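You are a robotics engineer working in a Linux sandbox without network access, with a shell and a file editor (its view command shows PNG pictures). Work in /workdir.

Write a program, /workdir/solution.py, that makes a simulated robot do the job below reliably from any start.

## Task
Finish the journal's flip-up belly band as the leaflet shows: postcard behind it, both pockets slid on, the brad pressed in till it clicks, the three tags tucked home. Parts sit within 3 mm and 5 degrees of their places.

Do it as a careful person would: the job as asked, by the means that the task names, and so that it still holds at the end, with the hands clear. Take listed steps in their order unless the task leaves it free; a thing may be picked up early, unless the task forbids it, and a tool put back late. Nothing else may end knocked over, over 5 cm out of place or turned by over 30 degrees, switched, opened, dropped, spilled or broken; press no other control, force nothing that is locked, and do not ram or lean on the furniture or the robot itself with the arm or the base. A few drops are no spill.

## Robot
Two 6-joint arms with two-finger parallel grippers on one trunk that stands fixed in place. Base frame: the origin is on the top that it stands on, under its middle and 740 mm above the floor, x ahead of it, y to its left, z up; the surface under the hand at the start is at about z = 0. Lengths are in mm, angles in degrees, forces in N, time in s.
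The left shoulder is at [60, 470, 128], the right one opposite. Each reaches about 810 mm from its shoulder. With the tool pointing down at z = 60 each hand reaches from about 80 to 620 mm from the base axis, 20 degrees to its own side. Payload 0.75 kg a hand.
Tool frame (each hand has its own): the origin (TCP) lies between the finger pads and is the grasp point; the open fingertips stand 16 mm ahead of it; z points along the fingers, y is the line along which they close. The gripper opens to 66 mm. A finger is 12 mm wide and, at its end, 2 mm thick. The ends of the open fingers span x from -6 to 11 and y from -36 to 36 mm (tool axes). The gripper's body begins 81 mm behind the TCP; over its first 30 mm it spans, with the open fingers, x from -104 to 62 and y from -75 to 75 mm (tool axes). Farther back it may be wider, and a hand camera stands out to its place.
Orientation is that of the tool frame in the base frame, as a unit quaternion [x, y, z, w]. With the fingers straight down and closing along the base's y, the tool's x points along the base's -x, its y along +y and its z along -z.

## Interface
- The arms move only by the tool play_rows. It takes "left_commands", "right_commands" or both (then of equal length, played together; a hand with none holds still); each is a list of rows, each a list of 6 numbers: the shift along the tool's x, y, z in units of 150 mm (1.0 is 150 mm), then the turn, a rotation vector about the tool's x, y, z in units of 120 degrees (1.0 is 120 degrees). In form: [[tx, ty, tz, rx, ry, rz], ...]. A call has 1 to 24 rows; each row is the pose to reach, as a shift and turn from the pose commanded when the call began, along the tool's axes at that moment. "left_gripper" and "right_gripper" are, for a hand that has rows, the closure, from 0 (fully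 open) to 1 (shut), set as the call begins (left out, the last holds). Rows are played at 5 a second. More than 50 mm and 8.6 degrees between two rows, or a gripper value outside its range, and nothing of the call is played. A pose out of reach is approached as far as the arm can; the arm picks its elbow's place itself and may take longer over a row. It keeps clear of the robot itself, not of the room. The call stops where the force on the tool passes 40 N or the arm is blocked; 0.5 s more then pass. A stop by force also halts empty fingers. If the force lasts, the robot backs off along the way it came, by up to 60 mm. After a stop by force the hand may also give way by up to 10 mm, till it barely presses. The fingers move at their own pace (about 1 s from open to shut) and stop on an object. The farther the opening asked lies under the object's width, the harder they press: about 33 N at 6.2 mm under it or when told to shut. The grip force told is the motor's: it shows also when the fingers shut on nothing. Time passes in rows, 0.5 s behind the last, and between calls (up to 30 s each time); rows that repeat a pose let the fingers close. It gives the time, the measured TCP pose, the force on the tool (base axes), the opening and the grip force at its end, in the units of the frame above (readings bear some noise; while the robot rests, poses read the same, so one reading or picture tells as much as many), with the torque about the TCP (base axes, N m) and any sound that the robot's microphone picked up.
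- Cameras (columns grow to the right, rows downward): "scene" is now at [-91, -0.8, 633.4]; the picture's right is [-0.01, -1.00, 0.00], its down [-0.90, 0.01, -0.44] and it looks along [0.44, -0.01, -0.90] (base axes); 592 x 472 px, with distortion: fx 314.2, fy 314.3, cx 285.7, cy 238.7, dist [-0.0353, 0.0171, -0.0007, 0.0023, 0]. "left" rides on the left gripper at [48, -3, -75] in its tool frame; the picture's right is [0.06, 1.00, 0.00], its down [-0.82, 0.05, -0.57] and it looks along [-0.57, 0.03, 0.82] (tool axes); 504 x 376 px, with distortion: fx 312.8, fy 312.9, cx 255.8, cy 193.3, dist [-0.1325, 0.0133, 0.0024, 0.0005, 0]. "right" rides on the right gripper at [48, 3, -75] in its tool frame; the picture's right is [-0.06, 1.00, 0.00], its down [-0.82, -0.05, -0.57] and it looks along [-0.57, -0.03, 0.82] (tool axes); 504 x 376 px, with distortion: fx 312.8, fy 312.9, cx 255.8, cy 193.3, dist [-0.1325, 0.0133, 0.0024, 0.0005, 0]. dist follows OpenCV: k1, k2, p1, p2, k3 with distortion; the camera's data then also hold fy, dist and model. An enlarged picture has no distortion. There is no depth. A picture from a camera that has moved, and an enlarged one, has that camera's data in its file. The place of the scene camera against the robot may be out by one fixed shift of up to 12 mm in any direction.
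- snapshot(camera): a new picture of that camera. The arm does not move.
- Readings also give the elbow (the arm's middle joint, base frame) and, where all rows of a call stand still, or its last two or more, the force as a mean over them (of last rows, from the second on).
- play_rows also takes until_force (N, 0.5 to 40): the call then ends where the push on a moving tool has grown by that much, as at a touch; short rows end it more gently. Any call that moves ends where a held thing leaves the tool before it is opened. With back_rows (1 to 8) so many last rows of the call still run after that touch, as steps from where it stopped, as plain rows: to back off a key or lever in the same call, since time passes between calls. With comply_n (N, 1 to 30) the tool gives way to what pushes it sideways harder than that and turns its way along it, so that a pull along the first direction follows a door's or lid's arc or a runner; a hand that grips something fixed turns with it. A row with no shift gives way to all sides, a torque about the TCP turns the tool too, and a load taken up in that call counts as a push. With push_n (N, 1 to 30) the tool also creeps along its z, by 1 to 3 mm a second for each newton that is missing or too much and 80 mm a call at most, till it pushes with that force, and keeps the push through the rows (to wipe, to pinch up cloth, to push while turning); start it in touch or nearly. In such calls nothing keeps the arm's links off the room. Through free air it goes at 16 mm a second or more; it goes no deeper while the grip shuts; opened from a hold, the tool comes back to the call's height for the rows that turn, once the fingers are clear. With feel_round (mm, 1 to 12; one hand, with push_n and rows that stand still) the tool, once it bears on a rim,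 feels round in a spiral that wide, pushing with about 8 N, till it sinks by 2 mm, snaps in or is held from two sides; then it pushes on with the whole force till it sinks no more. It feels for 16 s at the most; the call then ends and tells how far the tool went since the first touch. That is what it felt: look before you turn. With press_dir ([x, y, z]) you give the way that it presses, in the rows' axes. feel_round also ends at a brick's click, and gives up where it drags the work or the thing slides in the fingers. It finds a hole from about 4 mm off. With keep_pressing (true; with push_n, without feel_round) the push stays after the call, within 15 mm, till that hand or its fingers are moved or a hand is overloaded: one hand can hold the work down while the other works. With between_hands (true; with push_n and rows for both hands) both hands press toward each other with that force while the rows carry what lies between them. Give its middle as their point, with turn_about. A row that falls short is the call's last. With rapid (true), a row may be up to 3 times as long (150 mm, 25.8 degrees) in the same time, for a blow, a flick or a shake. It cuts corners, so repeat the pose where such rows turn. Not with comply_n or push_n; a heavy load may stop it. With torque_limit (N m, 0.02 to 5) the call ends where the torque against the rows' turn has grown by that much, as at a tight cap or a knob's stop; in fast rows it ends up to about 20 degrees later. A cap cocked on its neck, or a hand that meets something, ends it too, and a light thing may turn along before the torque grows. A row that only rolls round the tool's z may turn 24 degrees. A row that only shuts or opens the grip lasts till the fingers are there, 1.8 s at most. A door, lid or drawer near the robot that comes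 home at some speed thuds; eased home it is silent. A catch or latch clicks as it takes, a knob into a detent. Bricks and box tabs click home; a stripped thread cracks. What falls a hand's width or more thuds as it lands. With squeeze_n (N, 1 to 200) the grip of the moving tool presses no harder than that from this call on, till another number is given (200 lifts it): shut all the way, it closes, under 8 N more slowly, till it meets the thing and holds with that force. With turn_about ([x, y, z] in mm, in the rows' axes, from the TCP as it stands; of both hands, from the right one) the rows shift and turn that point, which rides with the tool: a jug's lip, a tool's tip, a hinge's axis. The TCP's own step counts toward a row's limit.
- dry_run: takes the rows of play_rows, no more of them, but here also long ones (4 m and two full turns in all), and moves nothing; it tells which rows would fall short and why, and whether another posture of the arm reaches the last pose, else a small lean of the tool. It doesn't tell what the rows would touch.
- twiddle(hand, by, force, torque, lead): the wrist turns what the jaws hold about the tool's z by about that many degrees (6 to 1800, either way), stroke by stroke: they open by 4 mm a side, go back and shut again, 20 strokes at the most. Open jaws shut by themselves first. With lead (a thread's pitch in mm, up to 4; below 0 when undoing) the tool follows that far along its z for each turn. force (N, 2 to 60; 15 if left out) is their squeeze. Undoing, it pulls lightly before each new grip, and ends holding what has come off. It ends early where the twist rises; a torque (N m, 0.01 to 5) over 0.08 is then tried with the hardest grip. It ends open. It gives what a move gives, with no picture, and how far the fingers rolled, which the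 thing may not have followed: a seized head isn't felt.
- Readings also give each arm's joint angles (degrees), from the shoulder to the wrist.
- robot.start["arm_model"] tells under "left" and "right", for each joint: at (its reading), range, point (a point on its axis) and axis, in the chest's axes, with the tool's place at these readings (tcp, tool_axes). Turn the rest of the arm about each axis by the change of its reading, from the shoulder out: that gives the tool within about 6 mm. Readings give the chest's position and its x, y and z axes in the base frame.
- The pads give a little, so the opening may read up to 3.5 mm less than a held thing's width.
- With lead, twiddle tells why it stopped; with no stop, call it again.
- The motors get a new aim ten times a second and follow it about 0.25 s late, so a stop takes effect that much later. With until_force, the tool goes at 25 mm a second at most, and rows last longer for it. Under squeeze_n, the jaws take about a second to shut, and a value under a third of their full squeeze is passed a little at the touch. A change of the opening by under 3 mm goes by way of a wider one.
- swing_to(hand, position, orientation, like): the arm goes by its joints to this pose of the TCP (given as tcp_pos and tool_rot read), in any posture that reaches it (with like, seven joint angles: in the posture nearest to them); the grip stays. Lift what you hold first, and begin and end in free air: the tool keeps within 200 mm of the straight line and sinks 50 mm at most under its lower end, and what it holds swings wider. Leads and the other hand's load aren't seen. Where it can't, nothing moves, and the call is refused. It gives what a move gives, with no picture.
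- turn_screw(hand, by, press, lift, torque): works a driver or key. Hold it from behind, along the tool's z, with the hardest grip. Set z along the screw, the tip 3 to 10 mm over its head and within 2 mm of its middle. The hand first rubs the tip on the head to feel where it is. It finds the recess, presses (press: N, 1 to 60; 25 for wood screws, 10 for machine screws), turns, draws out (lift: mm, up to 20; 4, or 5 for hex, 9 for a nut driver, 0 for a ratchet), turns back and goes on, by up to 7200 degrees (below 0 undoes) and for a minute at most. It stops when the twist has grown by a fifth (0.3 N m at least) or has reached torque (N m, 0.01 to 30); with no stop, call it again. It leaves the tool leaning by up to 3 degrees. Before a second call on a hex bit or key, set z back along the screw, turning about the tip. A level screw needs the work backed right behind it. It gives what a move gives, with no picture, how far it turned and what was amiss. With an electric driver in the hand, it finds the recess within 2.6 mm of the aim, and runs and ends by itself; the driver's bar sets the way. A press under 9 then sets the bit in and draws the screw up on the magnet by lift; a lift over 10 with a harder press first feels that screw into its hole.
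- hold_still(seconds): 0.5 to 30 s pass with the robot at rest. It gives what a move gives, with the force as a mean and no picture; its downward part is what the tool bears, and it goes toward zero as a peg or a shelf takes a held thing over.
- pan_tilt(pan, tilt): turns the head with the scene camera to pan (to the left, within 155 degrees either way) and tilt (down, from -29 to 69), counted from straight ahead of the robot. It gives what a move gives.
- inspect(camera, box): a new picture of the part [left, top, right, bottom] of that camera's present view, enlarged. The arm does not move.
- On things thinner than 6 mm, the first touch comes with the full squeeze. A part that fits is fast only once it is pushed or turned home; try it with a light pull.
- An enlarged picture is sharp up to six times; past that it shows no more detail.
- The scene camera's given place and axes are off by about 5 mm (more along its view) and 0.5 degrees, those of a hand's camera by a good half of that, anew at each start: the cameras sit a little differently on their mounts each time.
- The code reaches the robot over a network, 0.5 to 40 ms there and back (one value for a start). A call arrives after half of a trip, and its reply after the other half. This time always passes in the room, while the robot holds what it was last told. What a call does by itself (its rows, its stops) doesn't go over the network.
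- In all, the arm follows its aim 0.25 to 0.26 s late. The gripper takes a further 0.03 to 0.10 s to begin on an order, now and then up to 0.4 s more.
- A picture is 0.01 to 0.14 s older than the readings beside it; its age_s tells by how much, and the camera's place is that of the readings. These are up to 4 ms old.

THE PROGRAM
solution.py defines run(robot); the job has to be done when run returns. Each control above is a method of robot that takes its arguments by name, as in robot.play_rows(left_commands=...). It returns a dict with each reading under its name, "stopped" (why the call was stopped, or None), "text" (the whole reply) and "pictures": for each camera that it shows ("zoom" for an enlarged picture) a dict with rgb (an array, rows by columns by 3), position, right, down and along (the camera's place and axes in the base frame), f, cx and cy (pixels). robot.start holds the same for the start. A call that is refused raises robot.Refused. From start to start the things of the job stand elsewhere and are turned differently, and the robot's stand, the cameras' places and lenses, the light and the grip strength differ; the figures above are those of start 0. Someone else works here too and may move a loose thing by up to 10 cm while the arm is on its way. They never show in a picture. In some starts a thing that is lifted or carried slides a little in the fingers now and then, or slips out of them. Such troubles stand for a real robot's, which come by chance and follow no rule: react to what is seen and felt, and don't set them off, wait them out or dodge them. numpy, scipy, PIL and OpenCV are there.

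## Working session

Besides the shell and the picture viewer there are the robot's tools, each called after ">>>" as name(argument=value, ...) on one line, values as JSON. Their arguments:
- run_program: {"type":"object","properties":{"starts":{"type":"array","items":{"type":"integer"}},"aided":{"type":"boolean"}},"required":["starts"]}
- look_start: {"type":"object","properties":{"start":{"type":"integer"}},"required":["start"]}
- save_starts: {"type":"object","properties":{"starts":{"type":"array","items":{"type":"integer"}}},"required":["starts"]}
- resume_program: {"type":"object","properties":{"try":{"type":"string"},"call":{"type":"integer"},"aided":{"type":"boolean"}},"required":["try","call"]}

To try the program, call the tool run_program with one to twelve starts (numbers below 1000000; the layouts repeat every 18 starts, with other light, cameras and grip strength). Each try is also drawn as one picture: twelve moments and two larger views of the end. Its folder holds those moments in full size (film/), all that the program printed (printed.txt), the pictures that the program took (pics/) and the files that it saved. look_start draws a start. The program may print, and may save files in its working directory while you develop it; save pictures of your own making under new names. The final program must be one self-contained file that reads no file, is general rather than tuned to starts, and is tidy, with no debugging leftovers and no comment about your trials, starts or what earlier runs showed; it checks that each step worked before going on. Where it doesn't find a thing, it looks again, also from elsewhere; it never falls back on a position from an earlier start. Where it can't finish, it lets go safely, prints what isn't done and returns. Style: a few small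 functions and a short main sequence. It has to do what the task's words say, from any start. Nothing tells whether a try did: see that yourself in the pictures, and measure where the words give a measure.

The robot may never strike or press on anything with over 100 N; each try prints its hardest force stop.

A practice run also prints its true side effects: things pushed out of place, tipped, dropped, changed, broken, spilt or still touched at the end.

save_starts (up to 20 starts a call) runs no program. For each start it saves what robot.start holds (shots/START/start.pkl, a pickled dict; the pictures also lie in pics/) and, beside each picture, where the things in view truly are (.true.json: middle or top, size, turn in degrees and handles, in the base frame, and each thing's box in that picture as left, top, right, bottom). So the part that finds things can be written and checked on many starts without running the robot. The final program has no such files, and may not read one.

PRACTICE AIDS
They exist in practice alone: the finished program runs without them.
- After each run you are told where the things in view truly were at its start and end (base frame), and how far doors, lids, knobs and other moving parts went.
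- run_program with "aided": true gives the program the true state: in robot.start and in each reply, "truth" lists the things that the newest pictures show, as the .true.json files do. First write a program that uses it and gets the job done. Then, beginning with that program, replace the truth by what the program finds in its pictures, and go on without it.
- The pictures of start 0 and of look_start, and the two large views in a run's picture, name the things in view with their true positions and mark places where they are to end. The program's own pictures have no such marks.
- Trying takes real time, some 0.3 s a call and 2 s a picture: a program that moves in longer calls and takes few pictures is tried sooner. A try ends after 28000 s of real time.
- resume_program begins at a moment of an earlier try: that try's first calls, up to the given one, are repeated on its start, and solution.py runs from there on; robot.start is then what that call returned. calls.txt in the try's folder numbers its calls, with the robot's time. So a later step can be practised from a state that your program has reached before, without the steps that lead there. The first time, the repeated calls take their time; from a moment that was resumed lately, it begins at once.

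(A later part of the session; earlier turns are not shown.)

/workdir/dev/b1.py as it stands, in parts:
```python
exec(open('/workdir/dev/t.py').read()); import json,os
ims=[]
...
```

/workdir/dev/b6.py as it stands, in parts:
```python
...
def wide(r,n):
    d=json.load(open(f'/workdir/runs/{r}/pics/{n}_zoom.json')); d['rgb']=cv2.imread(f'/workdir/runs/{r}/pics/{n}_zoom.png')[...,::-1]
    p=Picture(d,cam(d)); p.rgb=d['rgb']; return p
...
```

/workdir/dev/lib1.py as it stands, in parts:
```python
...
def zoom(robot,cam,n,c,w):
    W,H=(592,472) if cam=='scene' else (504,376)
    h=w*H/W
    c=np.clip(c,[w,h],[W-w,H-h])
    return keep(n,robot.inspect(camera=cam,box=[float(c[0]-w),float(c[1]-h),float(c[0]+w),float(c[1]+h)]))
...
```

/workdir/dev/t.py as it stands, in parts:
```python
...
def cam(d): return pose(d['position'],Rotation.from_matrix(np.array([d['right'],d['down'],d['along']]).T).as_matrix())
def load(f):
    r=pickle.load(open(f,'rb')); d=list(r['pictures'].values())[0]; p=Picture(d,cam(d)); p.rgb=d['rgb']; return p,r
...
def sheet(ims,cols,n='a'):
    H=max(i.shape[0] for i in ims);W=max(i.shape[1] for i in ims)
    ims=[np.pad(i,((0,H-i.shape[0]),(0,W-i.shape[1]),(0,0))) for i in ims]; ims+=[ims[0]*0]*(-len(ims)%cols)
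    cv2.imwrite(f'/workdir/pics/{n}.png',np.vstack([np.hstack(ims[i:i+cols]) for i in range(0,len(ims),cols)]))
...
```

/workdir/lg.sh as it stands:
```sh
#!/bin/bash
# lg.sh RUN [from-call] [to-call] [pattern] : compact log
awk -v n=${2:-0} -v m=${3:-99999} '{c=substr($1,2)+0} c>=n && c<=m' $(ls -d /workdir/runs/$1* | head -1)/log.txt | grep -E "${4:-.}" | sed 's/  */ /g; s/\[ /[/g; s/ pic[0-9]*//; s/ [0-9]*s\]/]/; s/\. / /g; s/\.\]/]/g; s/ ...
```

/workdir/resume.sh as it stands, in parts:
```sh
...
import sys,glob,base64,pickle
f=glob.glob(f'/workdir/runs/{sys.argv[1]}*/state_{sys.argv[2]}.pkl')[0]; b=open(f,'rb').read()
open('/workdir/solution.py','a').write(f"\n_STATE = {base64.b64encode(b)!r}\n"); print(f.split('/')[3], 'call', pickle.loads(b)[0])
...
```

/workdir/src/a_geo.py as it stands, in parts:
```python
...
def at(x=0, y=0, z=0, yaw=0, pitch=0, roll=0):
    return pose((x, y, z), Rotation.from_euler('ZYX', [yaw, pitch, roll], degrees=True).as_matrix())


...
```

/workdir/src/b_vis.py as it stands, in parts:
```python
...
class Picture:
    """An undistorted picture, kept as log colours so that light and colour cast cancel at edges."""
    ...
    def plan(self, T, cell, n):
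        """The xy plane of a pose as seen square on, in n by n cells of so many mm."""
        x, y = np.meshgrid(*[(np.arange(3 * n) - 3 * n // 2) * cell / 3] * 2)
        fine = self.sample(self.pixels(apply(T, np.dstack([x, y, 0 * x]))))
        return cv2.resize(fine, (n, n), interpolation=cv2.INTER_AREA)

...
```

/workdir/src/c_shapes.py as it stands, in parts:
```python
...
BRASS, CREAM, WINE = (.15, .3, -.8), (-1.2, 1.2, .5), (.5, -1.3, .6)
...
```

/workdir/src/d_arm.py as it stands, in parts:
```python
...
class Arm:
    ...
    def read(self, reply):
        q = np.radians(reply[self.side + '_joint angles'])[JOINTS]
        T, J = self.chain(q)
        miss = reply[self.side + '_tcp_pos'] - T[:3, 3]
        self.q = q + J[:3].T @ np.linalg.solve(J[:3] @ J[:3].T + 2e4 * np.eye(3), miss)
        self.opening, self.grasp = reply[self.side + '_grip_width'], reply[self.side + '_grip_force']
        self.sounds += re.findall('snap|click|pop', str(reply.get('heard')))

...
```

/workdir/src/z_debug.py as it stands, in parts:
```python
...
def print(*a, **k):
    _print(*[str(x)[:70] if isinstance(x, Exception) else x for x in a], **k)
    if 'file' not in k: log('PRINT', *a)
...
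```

>>> run_program(starts=[7,16,1,3], aided=true)

```text
start 7: the program ran to its end; ended at 855 s after 588 calls; force stops 0; side effects: none; picture: runs/046_start7/film.png
truly, at the start (base frame, mm): open journal middle [223.0, 71.0, 14.0], turned -95.0 degrees; fern postcard middle [168.0, -175.0, 20.0], turned -90.0 degrees; rose pocket middle [330.0, -145.0, 20.0], turned -90.0 degrees; blue pocket middle [250.0, -145.0, 20.0], turned -90.0 degrees; kraft button tag middle [344.0, -250.0, 20.0], turned -90.0 degrees; striped button tag middle [286.0, -250.0, 20.0], turned -90.0 degrees; dotted button tag middle [228.0, -250.0, 20.0], turned -90.0 degrees; brass brad middle [142.0, -238.0, 19.0], turned 175.0 degrees; belly band middle [335.0, 1.0, 132.0], turned to 97.0 degrees (shut 0.0, open 150.0); ephemera board middle [250.0, -205.0, 10.0], turned -90.0 degrees; belly band leaflet middle [504.0, 215.0, 133.0], turned -90.0 degrees
truly, at the end (base frame, mm): open journal middle [253.0, 63.0, 14.0], turned -96.0 degrees; fern postcard middle [251.0, 3.0, 27.0], turned -96.0 degrees; rose pocket middle [331.0, -143.0, 20.0], turned -91.0 degrees; blue pocket middle [251.0, -142.0, 20.0], turned -91.0 degrees; kraft button tag middle [343.0, -249.0, 20.0], turned -91.0 degrees; striped button tag middle [285.0, -248.0, 20.0], turned -91.0 degrees; dotted button tag middle [227.0, -247.0, 20.0], turned -91.0 degrees; brass brad middle [141.0, -85.0, 8.0], turned 64.0 degrees; pink toddler t-shirt middle [288.0, 556.0, 23.0]; ephemera board middle [250.0, -202.0, 10.0], turned -91.0 degrees; belly band leaflet middle [504.0, 215.0, 133.0], turned -90.0 degrees
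truly, parts that move: belly band turns from 0 (shut) to 150 (open) degrees: 97 at the start, -0 to 99.8 on the way, -0 at the end
DROP brad at 0.63
the brad is not to be seen
the brad is not to be seen
the brad is not to be seen
the brad is not to be seen
the right hand cannot reach [139. -84.  15.]
Not done: brad
END fern -0.1,-0.7,0,0; rose -; blue -; brass -; kraft -; striped -; dotted - calls 587

start 16: the program ran to its end; ended at 883 s after 576 calls; force stops 0; side effects: none; picture: runs/046_start16/film.png
truly, at the start (base frame, mm): open journal middle [225.0, 76.0, 14.0], turned -106.0 degrees; fern postcard middle [178.0, -186.0, 20.0], turned -87.0 degrees; rose pocket middle [338.0, -147.0, 20.0], turned -87.0 degrees; blue pocket middle [258.0, -151.0, 20.0], turned -87.0 degrees; kraft button tag middle [358.0, -251.0, 20.0], turned -87.0 degrees; striped button tag middle [300.0, -254.0, 20.0], turned -87.0 degrees; dotted button tag middle [244.0, -256.0, 20.0], turned -84.0 degrees; brass brad middle [220.0, -297.0, 19.0], turned -138.0 degrees; belly band middle [322.0, -13.0, 132.0], turned to 97.0 degrees (shut 0.0, open 150.0); belly band leaflet middle [514.0, 260.0, 133.0], turned -87.0 degrees; ephemera board middle [262.0, -211.0, 10.0], turned -87.0 degrees
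truly, at the end (base frame, mm): open journal middle [247.0, 70.0, 14.0], turned -106.0 degrees; fern postcard middle [234.0, 11.0, 27.0], turned -107.0 degrees; rose pocket middle [338.0, -147.0, 20.0], turned -87.0 degrees; blue pocket middle [258.0, -151.0, 20.0], turned -87.0 degrees; kraft button tag middle [358.0, -251.0, 20.0], turned -87.0 degrees; striped button tag middle [300.0, -254.0, 20.0], turned -87.0 degrees; dotted button tag middle [244.0, -256.0, 20.0], turned -84.0 degrees; brass brad middle [-46.0, -134.0, 8.0], turned 6.0 degrees; pink toddler t-shirt middle [288.0, 555.0, 23.0]; ephemera board middle [262.0, -211.0, 10.0], turned -87.0 degrees; belly band leaflet middle [514.0, 260.0, 133.0], turned -87.0 degrees
truly, parts that move: belly band turns from 0 (shut) to 150 (open) degrees: 97 at the start, -0 to 98.4 on the way, -0 at the end
DROP brad at 0.14
the brad is not to be seen
the brad is not to be seen
the brad is not to be seen
the brad is not to be seen
the brad is not to be seen
Not done: brad
END fern 0.3,-1.2,0,-1; rose -; blue -; brass -; kraft -; striped -; dotted - calls 575

start 1: the program ran to its end; ended at 759 s after 491 calls; force stops 0; side effects: none; picture: runs/046_start1/film.png
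truly, at the start (base frame, mm): open journal middle [245.0, 65.0, 14.0], turned -91.0 degrees; fern postcard middle [168.0, -175.0, 20.0], turned -90.0 degrees; rose pocket middle [330.0, -145.0, 20.0], turned -90.0 degrees; blue pocket middle [250.0, -145.0, 20.0], turned -90.0 degrees; kraft button tag middle [344.0, -250.0, 20.0], turned -90.0 degrees; striped button tag middle [286.0, -250.0, 20.0], turned -90.0 degrees; dotted button tag middle [228.0, -250.0, 20.0], turned -90.0 degrees; brass brad middle [157.0, -275.0, 20.0], turned -90.0 degrees; belly band middle [361.0, 4.0, 132.0], turned to 97.0 degrees (shut 0.0, open 150.0); belly band leaflet middle [507.0, 172.0, 133.0], turned -91.0 degrees; ephemera board middle [250.0, -205.0, 10.0], turned -90.0 degrees
truly, at the end (base frame, mm): open journal middle [250.0, 65.0, 14.0], turned -91.0 degrees; fern postcard middle [253.0, 4.0, 27.0], turned -91.0 degrees; rose pocket middle [330.0, -145.0, 20.0], turned -90.0 degrees; blue pocket middle [250.0, -145.0, 20.0], turned -90.0 degrees; kraft button tag middle [344.0, -250.0, 20.0], turned -90.0 degrees; striped button tag middle [286.0, -250.0, 20.0], turned -90.0 degrees; dotted button tag middle [228.0, -250.0, 20.0], turned -90.0 degrees; brass brad middle [180.0, -93.0, 8.0], turned 116.0 degrees; pink toddler t-shirt middle [288.0, 556.0, 23.0]; ephemera board middle [250.0, -205.0, 10.0], turned -90.0 degrees; belly band leaflet middle [507.0, 172.0, 133.0], turned -91.0 degrees
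truly, parts that move: belly band turns from 0 (shut) to 150 (open) degrees: 97 at the start, -0 to 97.3 on the way, -0 at the end
DROP brad at 0.16
DROP brad at 0.72
the brad is not to be seen
the brad is not to be seen
the brad is not to be seen
the brad is not to be seen
Not done: brad
END fern 0.9,-0.9,0,0; rose -; blue -; brass -; kraft -; striped -; dotted - calls 490

start 3: the program ran to its end; ended at 707 s after 510 calls; force stops 0; side effects: none; picture: runs/046_start3/film.png
truly, at the start (base frame, mm): open journal middle [274.0, 80.0, 14.0], turned -85.0 degrees; fern postcard middle [219.0, -150.0, 20.0], turned -90.0 degrees; rose pocket middle [381.0, -120.0, 20.0], turned -90.0 degrees; blue pocket middle [301.0, -120.0, 20.0], turned -90.0 degrees; kraft button tag middle [395.0, -225.0, 20.0], turned -90.0 degrees; striped button tag middle [337.0, -225.0, 20.0], turned -90.0 degrees; dotted button tag middle [279.0, -225.0, 20.0], turned -90.0 degrees; brass brad middle [232.0, -266.0, 19.0], turned -118.0 degrees; belly band middle [395.0, 30.0, 132.0], turned to 97.0 degrees (shut 0.0, open 150.0); belly band leaflet middle [554.0, 190.0, 133.0], turned -90.0 degrees; ephemera board middle [301.0, -180.0, 10.0], turned -90.0 degrees
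truly, at the end (base frame, mm): open journal middle [274.0, 80.0, 14.0], turned -85.0 degrees; fern postcard middle [284.0, 20.0, 27.0], turned -85.0 degrees; rose pocket middle [382.0, -120.0, 20.0], turned -90.0 degrees; blue pocket middle [302.0, -120.0, 20.0], turned -90.0 degrees; kraft button tag middle [396.0, -225.0, 20.0], turned -90.0 degrees; striped button tag middle [338.0, -225.0, 20.0], turned -90.0 degrees; dotted button tag middle [280.0, -225.0, 20.0], turned -90.0 degrees; brass brad middle [193.0, -15.0, 33.0], turned 129.0 degrees; pink toddler t-shirt middle [338.0, 556.0, 23.0]; ephemera board middle [302.0, -180.0, 10.0], turned -90.0 degrees; folded toddler t-shirt middle [69.0, 760.0, 36.0], turned -89.0 degrees; belly band leaflet middle [554.0, 190.0, 133.0], turned -90.0 degrees
truly, parts that move: belly band turns from 0 (shut) to 150 (open) degrees: 97 at the start, -0 to 97.1 on the way, -0 at the end
DROP brad at 0.21
DROP brad at 0.85
the brad is not to be seen
the brad is not to be seen
the brad is not to be seen
DROP brad at 0.66
Not done: brad
END fern 0.6,-0.3,0,0; rose -; blue -; brass 27.6,5.0,4,0 BAD; kraft -; striped -; dotted - calls 509
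```

```bash
cd /workdir; for s in 7 16 1 3; do echo "== $s"; ./lg.sh 046_start$s/ 0 9999 'BRAD|PLAN|PRINT|NOTE|true brass' 2>/dev/null || true; done 2>&1 | head -150
```

```text
== 7
== 16
== 1
== 3
```

```bash
cd /workdir; ls -d runs/046*; for s in 7 1; do echo "== $s"; grep -E 'BRAD|PLAN|PRINT|NOTE|true brass' runs/046_start$s/log.txt | sed 's/  */ /g' | cut -c1-140; done
```

```text
runs/046_start1
runs/046_start16
runs/046_start3
runs/046_start7
== 7
[101 214s] true brass brad [142.0, -237.0, 19.0] 174.0 140 [5.0, 33.0]
[197 406s] BRAD 2 sup 0.85 (array([ 140.4, -230.5, 16.3]), 140, 90)
[197 406s] PLAN right take [ 140. -231. 15. 90. 0. 0.] put [ 165. -172. 22. -45. -50. 0.] tilt 90
[218 441s] true brass brad [144.0, -235.0, 41.0] 174.0 139 [27.0, 55.0]
[223 457s] true brass brad [166.0, -174.0, 31.0] 45.0 87 [21.0, 40.0]
[236 483s] true brass brad [164.0, -170.0, 23.0] 44.0 92 [14.0, 33.0]
[250 525s] BRAD 2 sup 0.96 (array([ 164.5, -168.2, 22.6]), 90, -47)
[250 526s] PLAN right take [ 165. -169. 21. 133. -50. 0.] put [148. 18. 33. -51. 40. 0.] tilt 0
[272 562s] true brass brad [163.0, -170.0, 43.0] 43.0 91 [33.0, 52.0]
[276 579s] PRINT DROP brad at 0.63
[281 592s] true brass brad [138.0, -92.0, 8.0] 64.0 92 [-3.0, 20.0]
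[297 628s] BRAD 2 sup 0.56 (array([128.2, -90.4, 15.3]), 2, 174)
[309 665s] BRAD 2 sup 0.39 (array([ 321.3, -142.2, 17.1]), 4, 148)
[321 698s] BRAD 2 sup 0.29 (array([ 317.6, -117.5, 17.3]), 141, -76)
[333 729s] BRAD 2 sup 0.33 (array([ 281.9, -124.4, 25.4]), 95, 95)
[344 761s] BRAD 2 sup 0.31 (array([ 221.2, -157.7, 23.9]), 116, -46)
[344 761s] PRINT the brad is not to be seen
[363 803s] BRAD 2 sup 0.59 (array([125.4, -88. , 12.4]), 104, 142)
[375 838s] BRAD 2 sup 0.38 (array([ 303.8, -146.4, 11.8]), 140, -180)
[387 872s] BRAD 2 sup 0.38 (array([ 320.2, -150.5, 25. ]), 85, -83)
[399 905s] BRAD 2 sup 0.32 (array([ 277.9, -127.5, 32.7]), 5, 133)
[410 958s] BRAD 2 sup 0.33 (array([ 223.9, -158.2, 16.3]), 9, 137)
[410 958s] PRINT the brad is not to be seen
[429 1002s] BRAD 2 sup 0.57 (array([125.2, -88.6, 13.5]), 6, -41)
[441 1053s] BRAD 2 sup 0.35 (array([ 310.5, -155.6, 21.4]), 142, -180)
[453 1089s] BRAD 2 sup 0.37 (array([ 317.8, -122.1, 25.8]), 16, -45)
[465 1125s] BRAD 2 sup 0.33 (array([ 277.4, -127.8, 32.8]), 4, 108)
[476 1160s] BRAD 2 sup 0.36 (array([ 222.4, -157.4, 22. ]), 92, -89)
[476 1160s] PRINT the brad is not to be seen
[495 1211s] BRAD 2 sup 0.35 (array([ 320.9, -141.5, 17.4]), 16, -68)
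[506 1246s] BRAD 2 sup 0.64 (array([134.1, -88.1, 10.6]), 136, 87)
[518 1281s] BRAD 2 sup 0.37 (array([ 323.8, -143.4, 18. ]), 6, -92)
[530 1315s] BRAD 2 sup 0.34 (array([ 282.1, -123.5, 25.7]), 1, -36)
[541 1346s] BRAD 2 sup 0.26 (array([ 237.4, -165. , 25.7]), 95, 86)
[541 1346s] PRINT the brad is not to be seen
[560 1387s] BRAD 2 sup 0.36 (array([ 307.9, -150.6, 16.9]), 141, -180)
[571 1417s] BRAD 2 sup 0.70 (array([123.7, -88.8, 13.9]), 107, 144)
[571 1417s] PLAN right take [123. -88. 12. 144. -20. 0.] put [ 166. -172. 21. -45. -37. -0.] tilt 90
[577 1431s] true brass brad [141.0, -85.0, 8.0] 64.0 92 [-2.0, 18.0]
[578 1433s] PRINT the right hand cannot reach [139. -84. 15.]
[587 1451s] PRINT Not done: brad
[587 1453s] PRINT END fern -0.1,-0.7,0,0; rose -; blue -; brass -; kraft -; striped -; dotted - calls 587
== 1
[159 333s] BRAD 2 sup 0.93 (array([ 151.1, -267.7, 21.2]), 1, -61)
[159 334s] PLAN right take [ 152. -267. 22. 44. -20. 1.] put [149. 13. 33. 44. -20. 0.] tilt 0
[179 377s] true brass brad [157.0, -274.0, 43.0] -90.0 0 [32.0, 53.0]
[182 385s] PRINT DROP brad at 0.16
[187 396s] true brass brad [156.0, -234.0, 19.0] -89.0 0 [8.0, 29.0]
[203 428s] BRAD 2 sup 1.04 (array([ 150.7, -227. , 19.4]), 2, -29)
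[203 429s] PLAN right take [ 151. -226. 20. 44. -20. 2.] put [149. 13. 33. 44. -21. 0.] tilt 0
[222 464s] true brass brad [157.0, -236.0, 40.0] -89.0 1 [29.0, 51.0]
[225 475s] PRINT DROP brad at 0.72
[230 487s] true brass brad [180.0, -93.0, 8.0] 116.0 92 [-3.0, 19.0]
[246 521s] BRAD 2 sup 0.38 (array([ 319.3, -124.4, 17.7]), 19, -28)
[258 555s] BRAD 2 sup 0.38 (array([ 292.5, -162.8, 25.5]), 85, 85)
[270 592s] BRAD 2 sup 0.25 (array([150.4, 115.1, 20.4]), 4, -84)
[280 638s] BRAD 2 sup 0.42 (array([149.7, 11.4, 23.1]), 140, 179)
[292 674s] BRAD 2 sup 0.38 (array([ 293.8, -145.8, 21.7]), 141, -180)
[292 674s] PRINT the brad is not to be seen
[311 714s] BRAD 2 sup 0.37 (array([ 318.8, -122.5, 16.1]), 14, -39)
[323 744s] BRAD 2 sup 0.35 (array([ 286. , -155.4, 20.6]), 128, 45)
[335 782s] BRAD 2 sup 0.26 (array([128.5, 99.1, 18.6]), 135, 179)
[346 818s] BRAD 2 sup 0.32 (array([145.5, 11.9, 20.6]), 144, -176)
[358 852s] BRAD 2 sup 0.40 (array([ 294.2, -143.6, 19.5]), 139, 179)
[358 852s] PRINT the brad is not to be seen
[377 895s] BRAD 2 sup 0.35 (array([ 321.4, -124.5, 16.1]), 16, -30)
[389 934s] BRAD 2 sup 0.51 (array([ 287.5, -141.4, 21.1]), 138, 0)
[401 984s] BRAD 2 sup 0.23 (array([116. , 112.4, 18.2]), 7, -179)
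[411 1025s] BRAD 2 sup 0.37 (array([140.5, 20.6, 21.2]), 118, 52)
[423 1065s] BRAD 2 sup 0.30 (array([ 283.2, -150.7, 19.6]), 4, -163)
[423 1065s] PRINT the brad is not to be seen
[442 1117s] BRAD 2 sup 0.35 (array([ 318.8, -123.1, 17.3]), 13, -39)
[454 1156s] BRAD 2 sup 0.33 (array([ 288.9, -158.4, 22.4]), 132, 38)
[466 1198s] BRAD 2 sup 0.26 (array([122. , 101.6, 23.1]), 136, -180)
[476 1234s] BRAD 2 sup 0.40 (array([149.2, 2. , 31.8]), 92, 178)
[488 1273s] BRAD 2 sup 0.30 (array([ 284. , -136.5, 17. ]), 8, -130)
[488 1273s] PRINT the brad is not to be seen
[490 1283s] PRINT Not done: brad
[490 1284s] PRINT END fern 0.9,-0.9,0,0; rose -; blue -; brass -; kraft -; striped -; dotted - calls 490
```

```bash
cd /workdir; ./lg.sh 046_start7 281 310 'fit|BRAD' | head -30; ls runs/046_start7/pics | sed -n 60,100p | tr '\n' ' '; cat dev/t.py
```

```text
[282] fit74 look_for journal sup 0.91 at [248.3 67.5 0 -95.6 0 0 ] d [0 -0 0 0 -0 0]
[284] fit75 look_for board sup 1.00 at [246.6 -201 -1.7 -89.8 0.1 0 ] d [-0 0 -1.7 0.1 -0 0 ]
[286] fit76 look_for dotted tag sup 0.90 at [224.2 -245.6 15.1 90 0.1 0.1] d [-0 0 0.1 -0 0.1 0 ]
[297] BRAD 2 sup 0.56 (array([128.2, -90.4, 15.3]), 2, 174)
[309] BRAD 2 sup 0.39 (array([321.3, -142.2, 17.1]), 4, 148)
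054_zoom.png 060_zoom.json 060_zoom.png 064_zoom.json 064_zoom.png 067_zoom.json 067_zoom.png 068_zoom.json 068_zoom.png 069_zoom.json 069_zoom.png 070_zoom.json 070_zoom.png 079_zoom.json 079_zoom.png 080_zoom.json 080_zoom.png 089_zoom.json 089_zoom.png 090_zoom.json 090_zoom.png 091_zoom.json 091_zoom.png 092_zoom.json 092_zoom.png 093_zoom.json 093_zoom.png 097_zoom.json 097_zoom.png 099_zoom.json 099_zoom.png 118_zoom.json 118_zoom.png 121_zoom.json 121_zoom.png 122_zoom.json 122_zoom.png 130_zoom.json 130_zoom.png 131_zoom.json 131_zoom.png import pickle,glob,sys,time
for f in ('a_geo','b_vis','c_shapes'): exec(open(f'/workdir/src/{f}.py').read())
np.set_printoptions(precision=2,suppress=True,linewidth=200)
TN={'postcard':'fern postcard','rose pocket':'rose pocket','blue pocket':'blue pocket','kraft tag':'kraft button tag','striped tag':'striped button tag','dotted tag':'dotted button tag','brad':'brass brad','journal':'open journal'}
def cam(d): return pose(d['position'],Rotation.from_matrix(np.array([d['right'],d['down'],d['along']]).T).as_matrix())
def load(f):
    r=pickle.load(open(f,'rb')); d=list(r['pictures'].values())[0]; p=Picture(d,cam(d)); p.rgb=d['rgb']; return p,r
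def true_pose(r,n):
    t=[t for t in r['truth'] if t['name']==TN[n]]
    if t: t=t[0]; return at(*t['centre'][:2],t['foot_top_z'][0],t.get('yaw',0))
def draw(p,items,sc=1):
    im=cv2.resize(p.rgb[:,:,::-1],None,fx=sc,fy=sc,interpolation=cv2.INTER_CUBIC)
    for shape,T in items:
        shape=shape(apply(inv(T),p.camera[:3,3])) if callable(shape) else shape
        a,b=silhouette(shape,T,p.camera[:3,3]); u=np.clip((p.pixels((a+b)/2)+.5)*sc-.5,-999,9999)
        for x in u: cv2.circle(im,tuple(np.round(x*16).astype(int).tolist()),16,(0,255,0),-1,cv2.LINE_AA,4)
    return im
def sheet(ims,cols,n='a'):
    H=max(i.shape[0] for i in ims);W=max(i.shape[1] for i in ims)
    ims=[np.pad(i,((0,H-i.shape[0]),(0,W-i.shape[1]),(0,0))) for i in ims]; ims+=[ims[0]*0]*(-len(ims)%cols)
    cv2.imwrite(f'/workdir/pics/{n}.png',np.vstack([np.hstack(ims[i:i+cols]) for i in range(0,len(ims),cols)]))
def desc(T): return np.r_[T[:3,3],Rotation.from_matrix(T[:3,:3]).as_euler('ZYX',degrees=True)]
def tool(r,s): return pose(r[s+'_tcp_pos'],Rotation.from_quat(r[s+'_tool_rot']).as_matrix())
def mounts():
    o={}
    for side in('left','right'):
        Cs=[inv(tool(st,side))@cam(st['pictures'][side]) for st in (pickle.load(open(f'/workdir/shots/{s}/start.pkl','rb')) for s in range(18))]
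        o[side]=pose(np.mean([C[:3,3] for C in Cs],0),Rotation.from_matrix([C[:3,:3] for C in Cs]).mean().as_matrix()); o[side+'_sd']=np.std([twist(o[side],C) for C in Cs],0)
    return o
```

View /workdir/runs/046_start1/film.png

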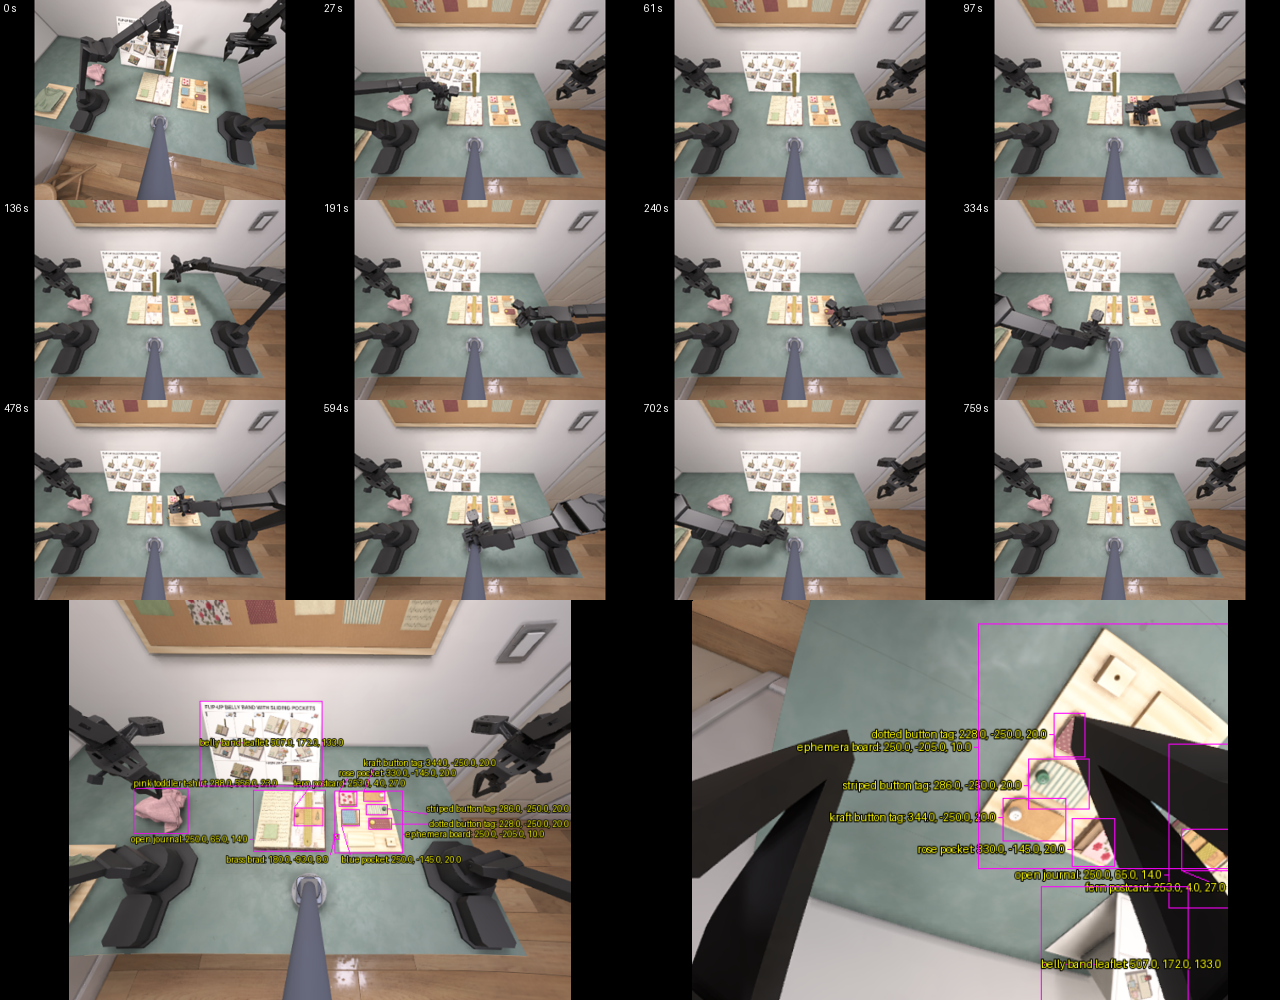

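```bash
cd /workdir; ls runs/046_start7/pics | grep png | awk -F_ '$1>=284 && $1<=300' | tr '\n' ' '; ls runs/046_start1/pics | grep png | awk -F_ '$1>=232 && $1<=247' | tr '\n' ' '; cat > dev/pp.py <<'E'
# pp.py RUN cols scale n...
import sys,glob,cv2,numpy as np
exec(open('/workdir/dev/t.py').read())
d=glob.glob(f'/workdir/runs/{sys.argv[1]}*')[0]; ims=[]
for n in sys.argv[4:]:
    f=glob.glob(f'{d}/pics/{int(n):03d}_*.png')[0]; im=cv2.resize(cv2.imread(f),None,fx=float(sys.argv[3]),fy=float(sys.argv[3]),interpolation=cv2.INTER_CUBIC); cv2.putText(im,n,(3,14),0,.5,(0,255,255),1); ims.append(im)
sheet(ims,int(sys.argv[2]))
E
```

```text
287_zoom.png 289_zoom.png 233_zoom.png 234_zoom.png 239_zoom.png 241_zoom.png 
```

```bash
cd /workdir; ls runs/046_start7/pics | grep png | sed 's/_zoom.png//' | tr '\n' ' '; echo; ls runs/046_start1/pics | grep png| sed 's/_zoom.png//' | tr '\n' ' '; sed -n 278,300p runs/046_start7/calls.txt | cut -c1-150
```

```text
000_left.png 000_right.png 000_scene.png 007_scene.png 008 009 010 011 012 013 014 015 016 017 018 019 020 021 022 023 030 031 032 038 042 045 046 052 053 054 060 064 067 068 069 070 079 080 089 090 091 092 093 097 099 118 121 122 130 131 134 135 148 149 151 169 170 172 173 180 181 183 184 185 186 187 204 205 206 207 208 209 210 211 212 213 217 218 223 224 229 231 247 253 267 268 269 270 271 275 276 281 282 287 289 306 316 317 318 319 320 321 322 325 326 332 333 339 340 345 346 352 353 358 359 365 366 371 372 377 378 383 384 387 388 389 390 391 392 393 397 398 403 404 409 410 416 417 422 423 428 429 435 436 441 442 447 448 453 454 457 458 459 460 461 462 463 467 468 473 474 480 481 486 487 492 493 498 499 505 506 511 512 516 517 523 524 527 528 529 530 531 532 533 536 537 542 543 548 549 554 555 560 561 566 567 573 574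 579 580 584 585 590 591 595 596 597 598 599 600 601 604 605 610 611 615 616 621 622 627 629 640_scene.png 
000_left.png 000_right.png 000_scene.png 008_scene.png 009 010 011 012 013 014 015 016 017 018 019 020 021 022 023 025 030 031 032 037 041 044 045 050 051 052 056 060 063 064 065 066 075 076 077 078 079 083 085 105 108 109 115 116 123 124 130 131 139 140 144 145 146 147 148 165 166 167 168 169 170 171 172 173 174 178 179 185 186 191 193 208 217 218 219 220 221 222 223 227 228 233 234 239 241 255 264 265 266 267 268 269 270 274 275 280 281 287 288 294 295 300 301 307 308 313 314 318 319 325 326 331 332 336 337 338 339 340 341 342 345 346 351 352 358 359 364 365 371 372 377 378 384 385 389 390 396 397 402 403 406 407 408 409 410 411 412 416 417 422 423 428 429 435 436 442 443 448 449 454 455 459 460 465 466 472 473 476 477 478 479 480 481 482 485 486 491 492 498 499 504 505 510 511 517 518 522 523 527 528 534 535 540 541 544_scene.png 278 317.2 s play_rows
279 318.1 s play_rows
280 323.0 s play_rows
281 323.0 s inspect
282 323.1 s inspect
283 323.2 s inspect
284 323.2 s inspect
285 323.3 s inspect
286 323.4 s inspect
287 323.5 s inspect
288 330.7 s play_rows
289 331.6 s play_rows
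290 331.6 s inspect
291 331.6 s inspect
292 332.8 s play_rows
293 338.2 s play_rows
294 339.1 s play_rows
295 340.0 s play_rows
296 340.1 s inspect
297 340.1 s inspect
298 347.7 s play_rows
299 353.2 s play_rows
300 355.2 s play_rows
```

```bash
cd /workdir; python dev/pp.py 046_start7 3 0.85 322 325 326 332 333 339; cp pics/a.png pics/b.png; python dev/pp.py 046_start1 2 1.2 269 270
```

```text
Traceback (most recent call last):
  File "/workdir/dev/pp.py", line 6, in <module>
    f=glob.glob(f'{d}/pics/{int(n):03d}_*.png')[0]; im=cv2.resize(cv2.imread(f),None,fx=float(sys.argv[3]),fy=float(sys.argv[3]),interpolation=cv2.INTER_CUBIC); cv2.putText(im,n,(3,14),0,.5,(0,255,255),1); ims.append(im)
      ~~~~~~~~~~~~~~~~~~~~~~~~~~~~~~~~~~~~~~~~~^^^
IndexError: list index out of range
```

View /workdir/pics/b.png

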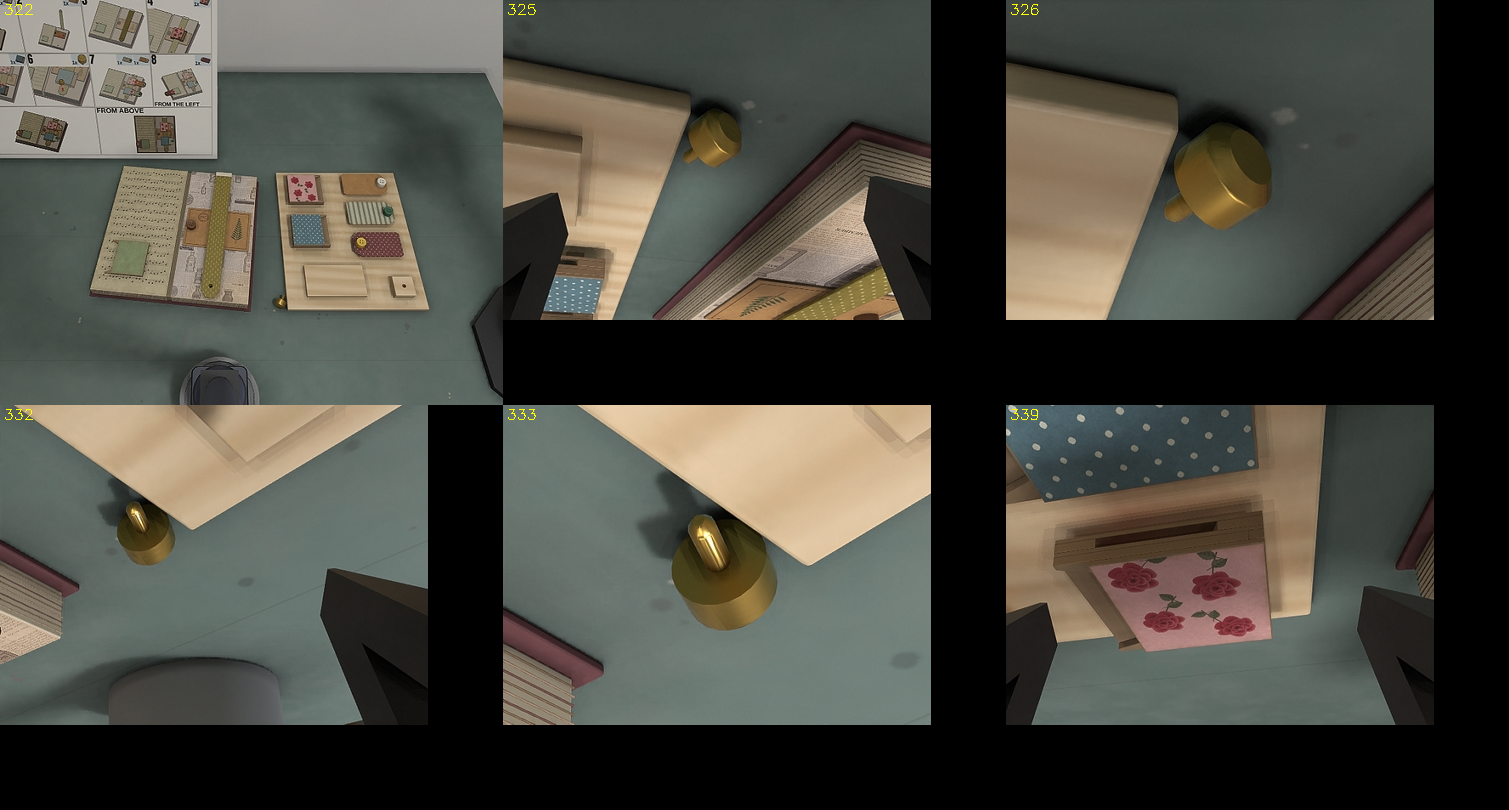

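View /workdir/pics/a.png

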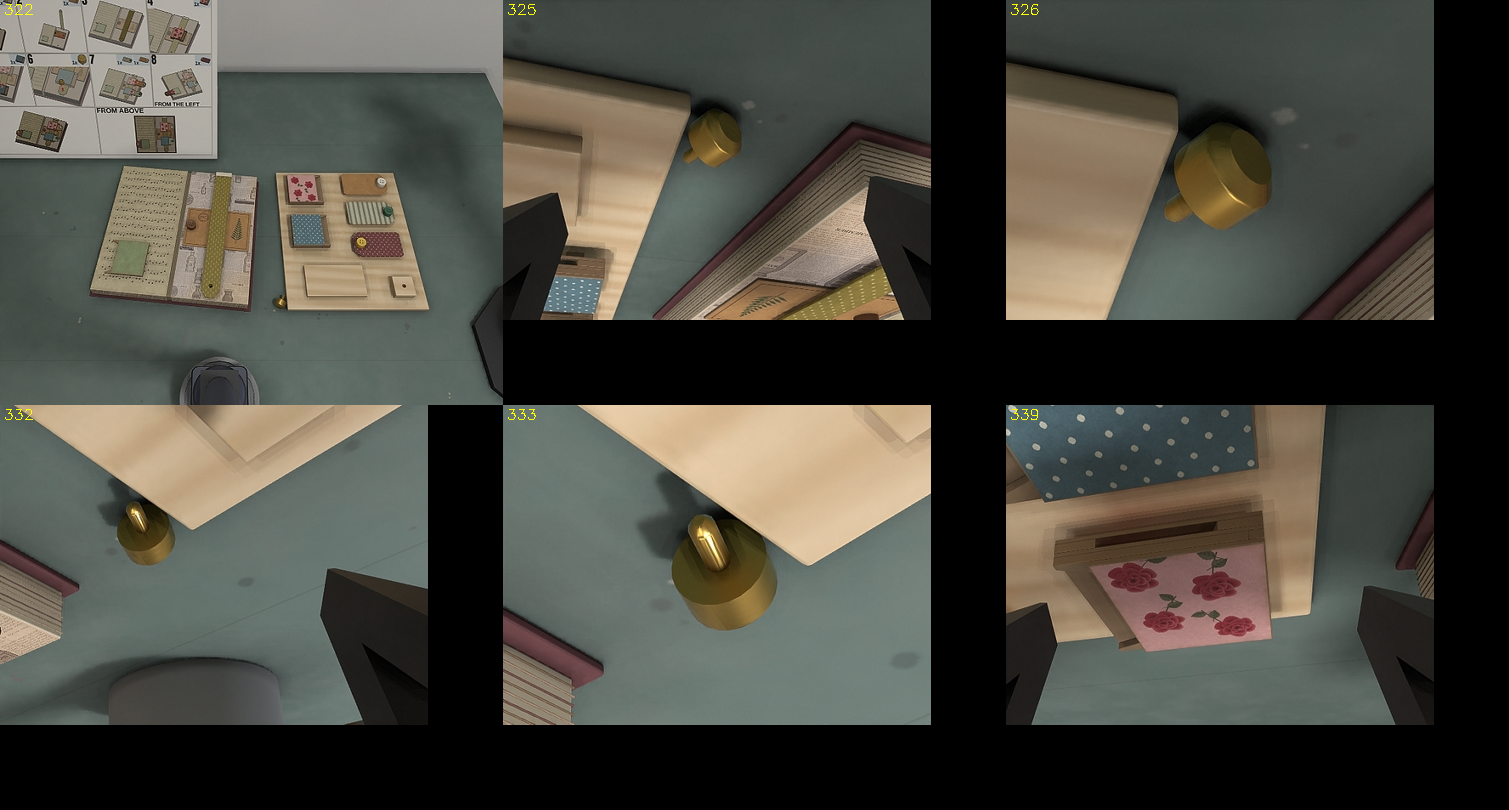

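```bash
cd /workdir; cat > dev/wide.py <<'E'
import json
exec(open('/workdir/dev/t.py').read())
def loadpic(f):
    d=json.load(open(f[:-4]+'.json')); d['rgb']=cv2.imread(f)[...,::-1].copy()
    if 'f' not in d: d['f']=d['fx']
    p=Picture(d,cam(d)); p.rgb=d['rgb']; return p
def wides(run):
    out=[]
    for f in sorted(glob.glob(f'/workdir/runs/{run}/pics/*zoom.png')):
        d=json.load(open(f[:-4]+'.json'))
        if d['position'][2]>550: out.append((f,round(d.get('f',d.get('fx')))))
    return out
if __name__=='__main__':
    for r in sys.argv[1:]: print(r,[(f.split('/')[-1][:3],x) for f,x in wides(r) if x<700])
E
cat runs/046_start1/pics/270_zoom.json; python dev/wide.py 046_start1 046_start3 046_start16 046_start7;  for s in 3 16; do echo "== $s"; grep -E 'BRAD|PLAN|PRINT|NOTE|true brass' runs/046_start$s/log.txt | sed 's/  */ /g' | cut -c1-140 | awk '!/sup 0\.[0-4]/'; done
```

```text
{"position": [-82.9, -0.2, 640.7], "right": [-0.0014, -1.0, 0.0], "down": [-0.8482, 0.0012, -0.5297], "along": [0.5297, -0.0007, -0.8482], "f": 515.8, "cx": 261.6, "cy": 234.1, "age_s": 0.023}046_start1 [('009', 568), ('019', 571), ('044', 663), ('063', 663), ('065', 663), ('075', 663), ('144', 666), ('146', 665), ('165', 665), ('168', 665), ('170', 668), ('174', 516), ('217', 665), ('219', 667), ('223', 516), ('264', 665), ('266', 668), ('270', 516), ('336', 665), ('338', 668), ('342', 516), ('406', 665), ('408', 668), ('412', 516), ('476', 665), ('478', 668), ('482', 516)]
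046_start3 [('009', 567), ('013', 564), ('041', 673), ('059', 673), ('061', 673), ('156', 673), ('158', 673), ('177', 673), ('180', 673), ('182', 690), ('186', 509), ('238', 673), ('240', 690), ('244', 509), ('288', 673), ('290', 690), ('294', 509), ('360', 673), ('362', 690), ('366', 509), ('429', 673), ('431', 690), ('435', 509), ('499', 673), ('501', 690), ('505', 509)]
046_start16 [('008', 568), ('022', 565), ('040', 654), ('062', 654), ('064', 654), ('074', 654), ('139', 666), ('141', 665), ('160', 665), ('163', 665), ('165', 672), ('169', 511), ('224', 672), ('228', 511), ('277', 665), ('279', 672), ('283', 511), ('349', 665), ('351', 672), ('355', 511), ('419', 665), ('421', 672), ('425', 511), ('489', 665), ('491', 672), ('495', 511), ('558', 665), ('560', 672), ('564', 511)]
046_start7 [('008', 567), ('012', 557), ('045', 636), ('067', 636), ('069', 636), ('079', 636), ('089', 648), ('183', 652), ('185', 651), ('204', 651), ('207', 651), ('209', 652), ('213', 503), ('267', 652), ('271', 503), ('316', 651), ('318', 652), ('322', 503), ('387', 651), ('389', 652), ('393', 503), ('457', 651), ('459', 652), ('463', 503), ('527', 651), ('529', 652), ('533', 503), ('595', 651), ('597', 652), ('601', 503)]
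== 3
[172 336s] BRAD 2 sup 0.93 (array([ 230.7, -260.8, 20.8]), 1, 76)
[172 337s] PLAN right take [ 231. -260. 21. 45. -20. -0.] put [186. 15. 33. 50. -21. -0.] tilt 0
[200 392s] true brass brad [230.0, -268.0, 41.0] -118.0 0 [30.0, 51.0]
[203 399s] PRINT DROP brad at 0.21
[208 409s] true brass brad [221.0, -217.0, 19.0] -118.0 0 [8.0, 29.0]
[224 442s] BRAD 2 sup 0.95 (array([ 220.8, -211.7, 20.1]), 0, 63)
[224 443s] PLAN right take [ 221. -211. 21. 45. -20. -0.] put [186. 15. 33. 50. -20. -0.] tilt 0
[245 479s] true brass brad [221.0, -221.0, 41.0] -118.0 2 [30.0, 51.0]
[249 493s] PRINT DROP brad at 0.85
[254 505s] true brass brad [204.0, -57.0, 11.0] 151.0 175 [0.0, 22.0]
[282 576s] BRAD 2 sup 0.69 (array([192.8, -54.1, 16.3]), 98, -41)
[317 684s] PRINT the brad is not to be seen
[348 758s] BRAD 2 sup 0.61 (array([196.1, -55.4, 14.5]), 174, 78)
[382 854s] PRINT the brad is not to be seen
[413 935s] BRAD 2 sup 0.66 (array([196.7, -55.7, 14.4]), 174, 66)
[448 1047s] PRINT the brad is not to be seen
[479 1145s] BRAD 2 sup 0.72 (array([197.5, -55.3, 13.3]), 11, -69)
[479 1146s] PLAN right take [198. -55. 14. 89. -20. 4.] put [185. 15. 33. 50. -10. -0.] tilt 0
[502 1183s] true brass brad [203.0, -57.0, 33.0] 152.0 175 [22.0, 45.0]
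[505 1190s] PRINT DROP brad at 0.66
[509 1200s] PRINT Not done: brad
[509 1201s] PRINT END fern 0.6,-0.3,0,0; rose -; blue -; brass 27.6,5.0,4,0 BAD; kraft -; striped -; dotted - calls 509
== 16
[157 321s] BRAD 2 sup 0.80 (array([ 224. , -298.3, 16.2]), 180, 6)
[157 322s] PLAN right take [ 223. -299. 15. 45. 32. -0.] put [ 185. -187. 22. -42. -48. 0.] tilt 100
[179 364s] true brass brad [218.0, -300.0, 38.0] -138.0 180 [27.0, 48.0]
[183 384s] true brass brad [177.0, -183.0, 32.0] 71.0 94 [22.0, 42.0]
[197 410s] true brass brad [175.0, -180.0, 23.0] 60.0 92 [13.0, 32.0]
[211 442s] BRAD 2 sup 0.90 (array([ 183.4, -182.8, 22.2]), 91, -41)
[211 442s] PLAN right take [ 184. -184. 21. 139. -50. -0.] put [146. 39. 33. -61. 41. 0.] tilt 0
[238 483s] true brass brad [174.0, -182.0, 46.0] 60.0 92 [37.0, 56.0]
[241 491s] PRINT DROP brad at 0.14
[246 503s] true brass brad [-46.0, -134.0, 8.0] 6.0 92 [-3.0, 19.0]
[309 685s] PRINT the brad is not to be seen
[375 858s] PRINT the brad is not to be seen
[441 1097s] PRINT the brad is not to be seen
[507 1298s] PRINT the brad is not to be seen
[573 1473s] PRINT the brad is not to be seen
[575 1482s] PRINT Not done: brad
[575 1483s] PRINT END fern 0.3,-1.2,0,-1; rose -; blue -; brass -; kraft -; striped -; dotted - calls 575
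```

```bash
cd /workdir; python - <<'E'
exec(open('dev/t.py').read())
ims=[cv2.imread(f'runs/046_start{s}/pics/{n}_zoom.png') for s,n in ((1,270),(3,294),(16,283),(1,174))]
sheet([cv2.resize(i,None,fx=1.3,fy=1.3,interpolation=cv2.INTER_CUBIC) for i in ims],2)
E
```

```text
(no output)
```

View /workdir/pics/a.png

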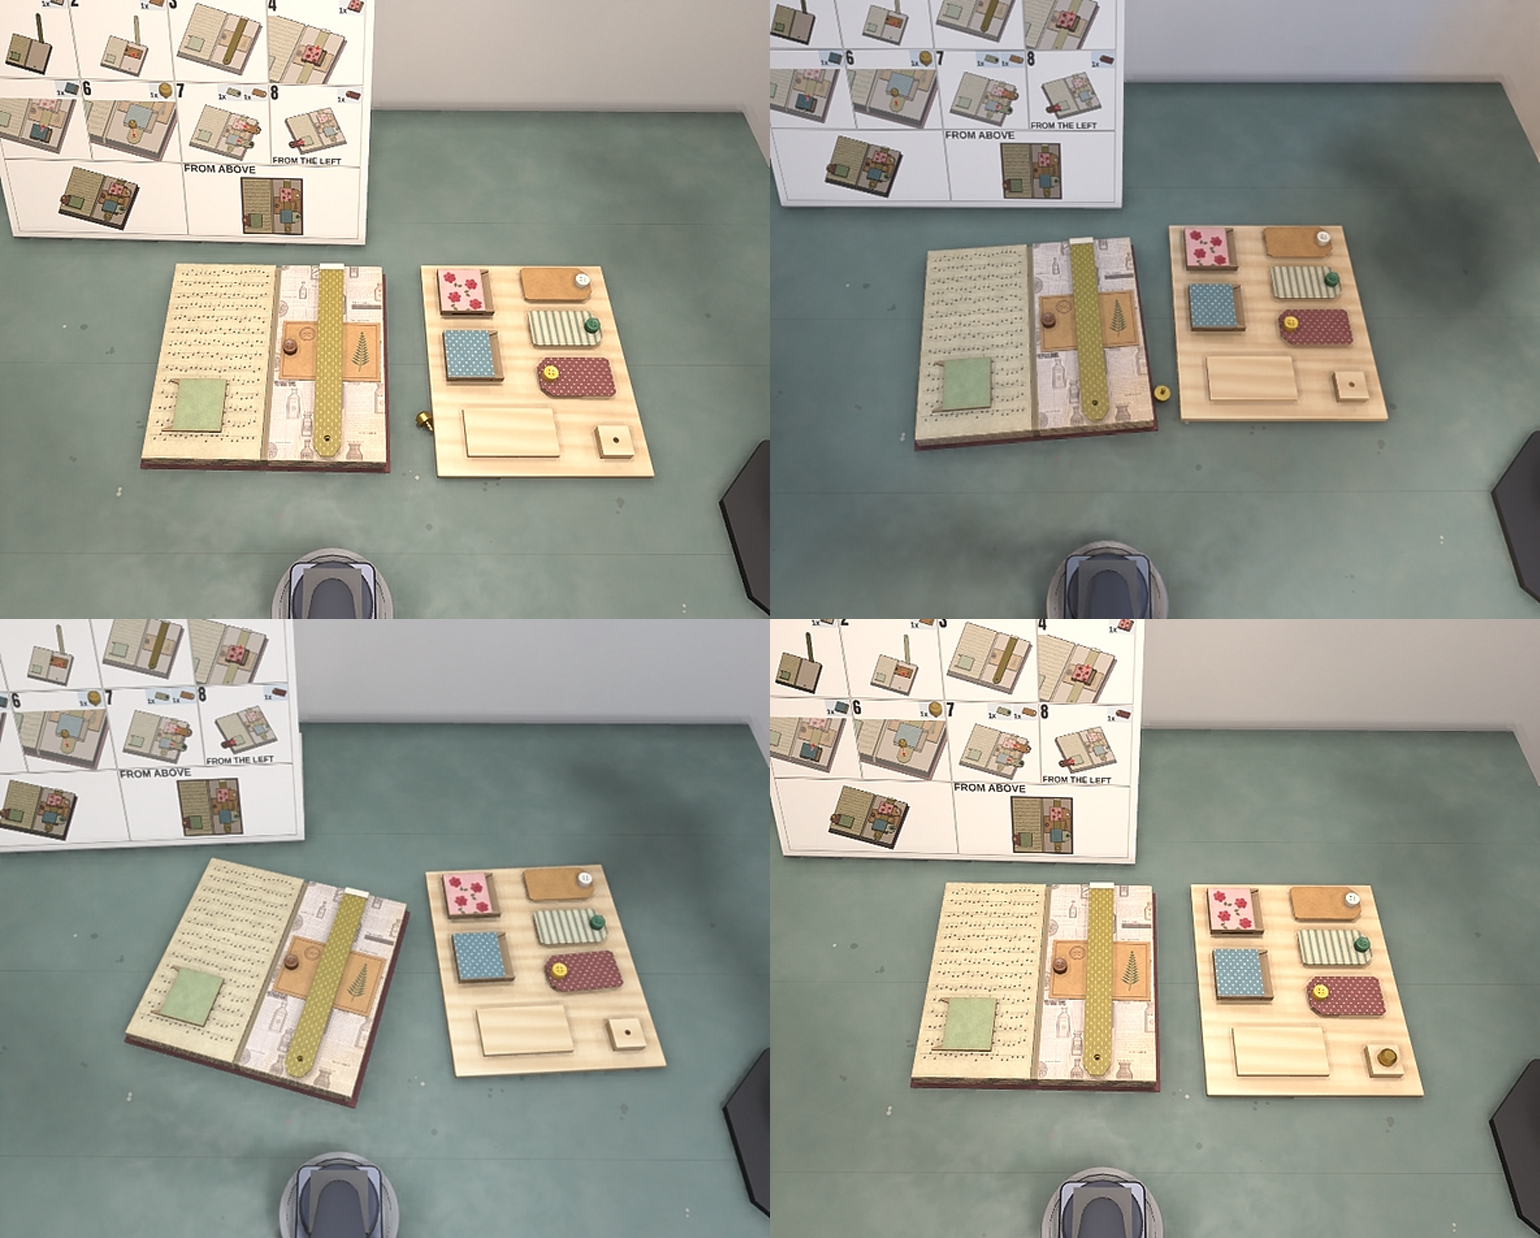

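```bash
cd /workdir; cat > dev/b1.py <<'E'
exec(open('dev/wide.py').read().split("if __name__")[0])
ims=[]
for s,n in ((1,270),(3,294),(7,322),(7,271),(1,223),(16,169)):
    p=loadpic(f'runs/046_start{s}/pics/{n}_zoom.png'); pl=p.plan(at(240,-80,20,-90),1.5,321)[::-1][60:260]
    st=pl@np.float32(BRASS); st=np.nan_to_num(st-np.nanmedian(st))
    ims.append(cv2.applyColorMap(np.uint8(np.clip((st+.2)*200,0,255)),cv2.COLORMAP_TURBO))
sheet([cv2.resize(i,None,fx=2,fy=2,interpolation=cv2.INTER_NEAREST) for i in ims],2)
E
python dev/b1.py
```

```text
(no output)
```

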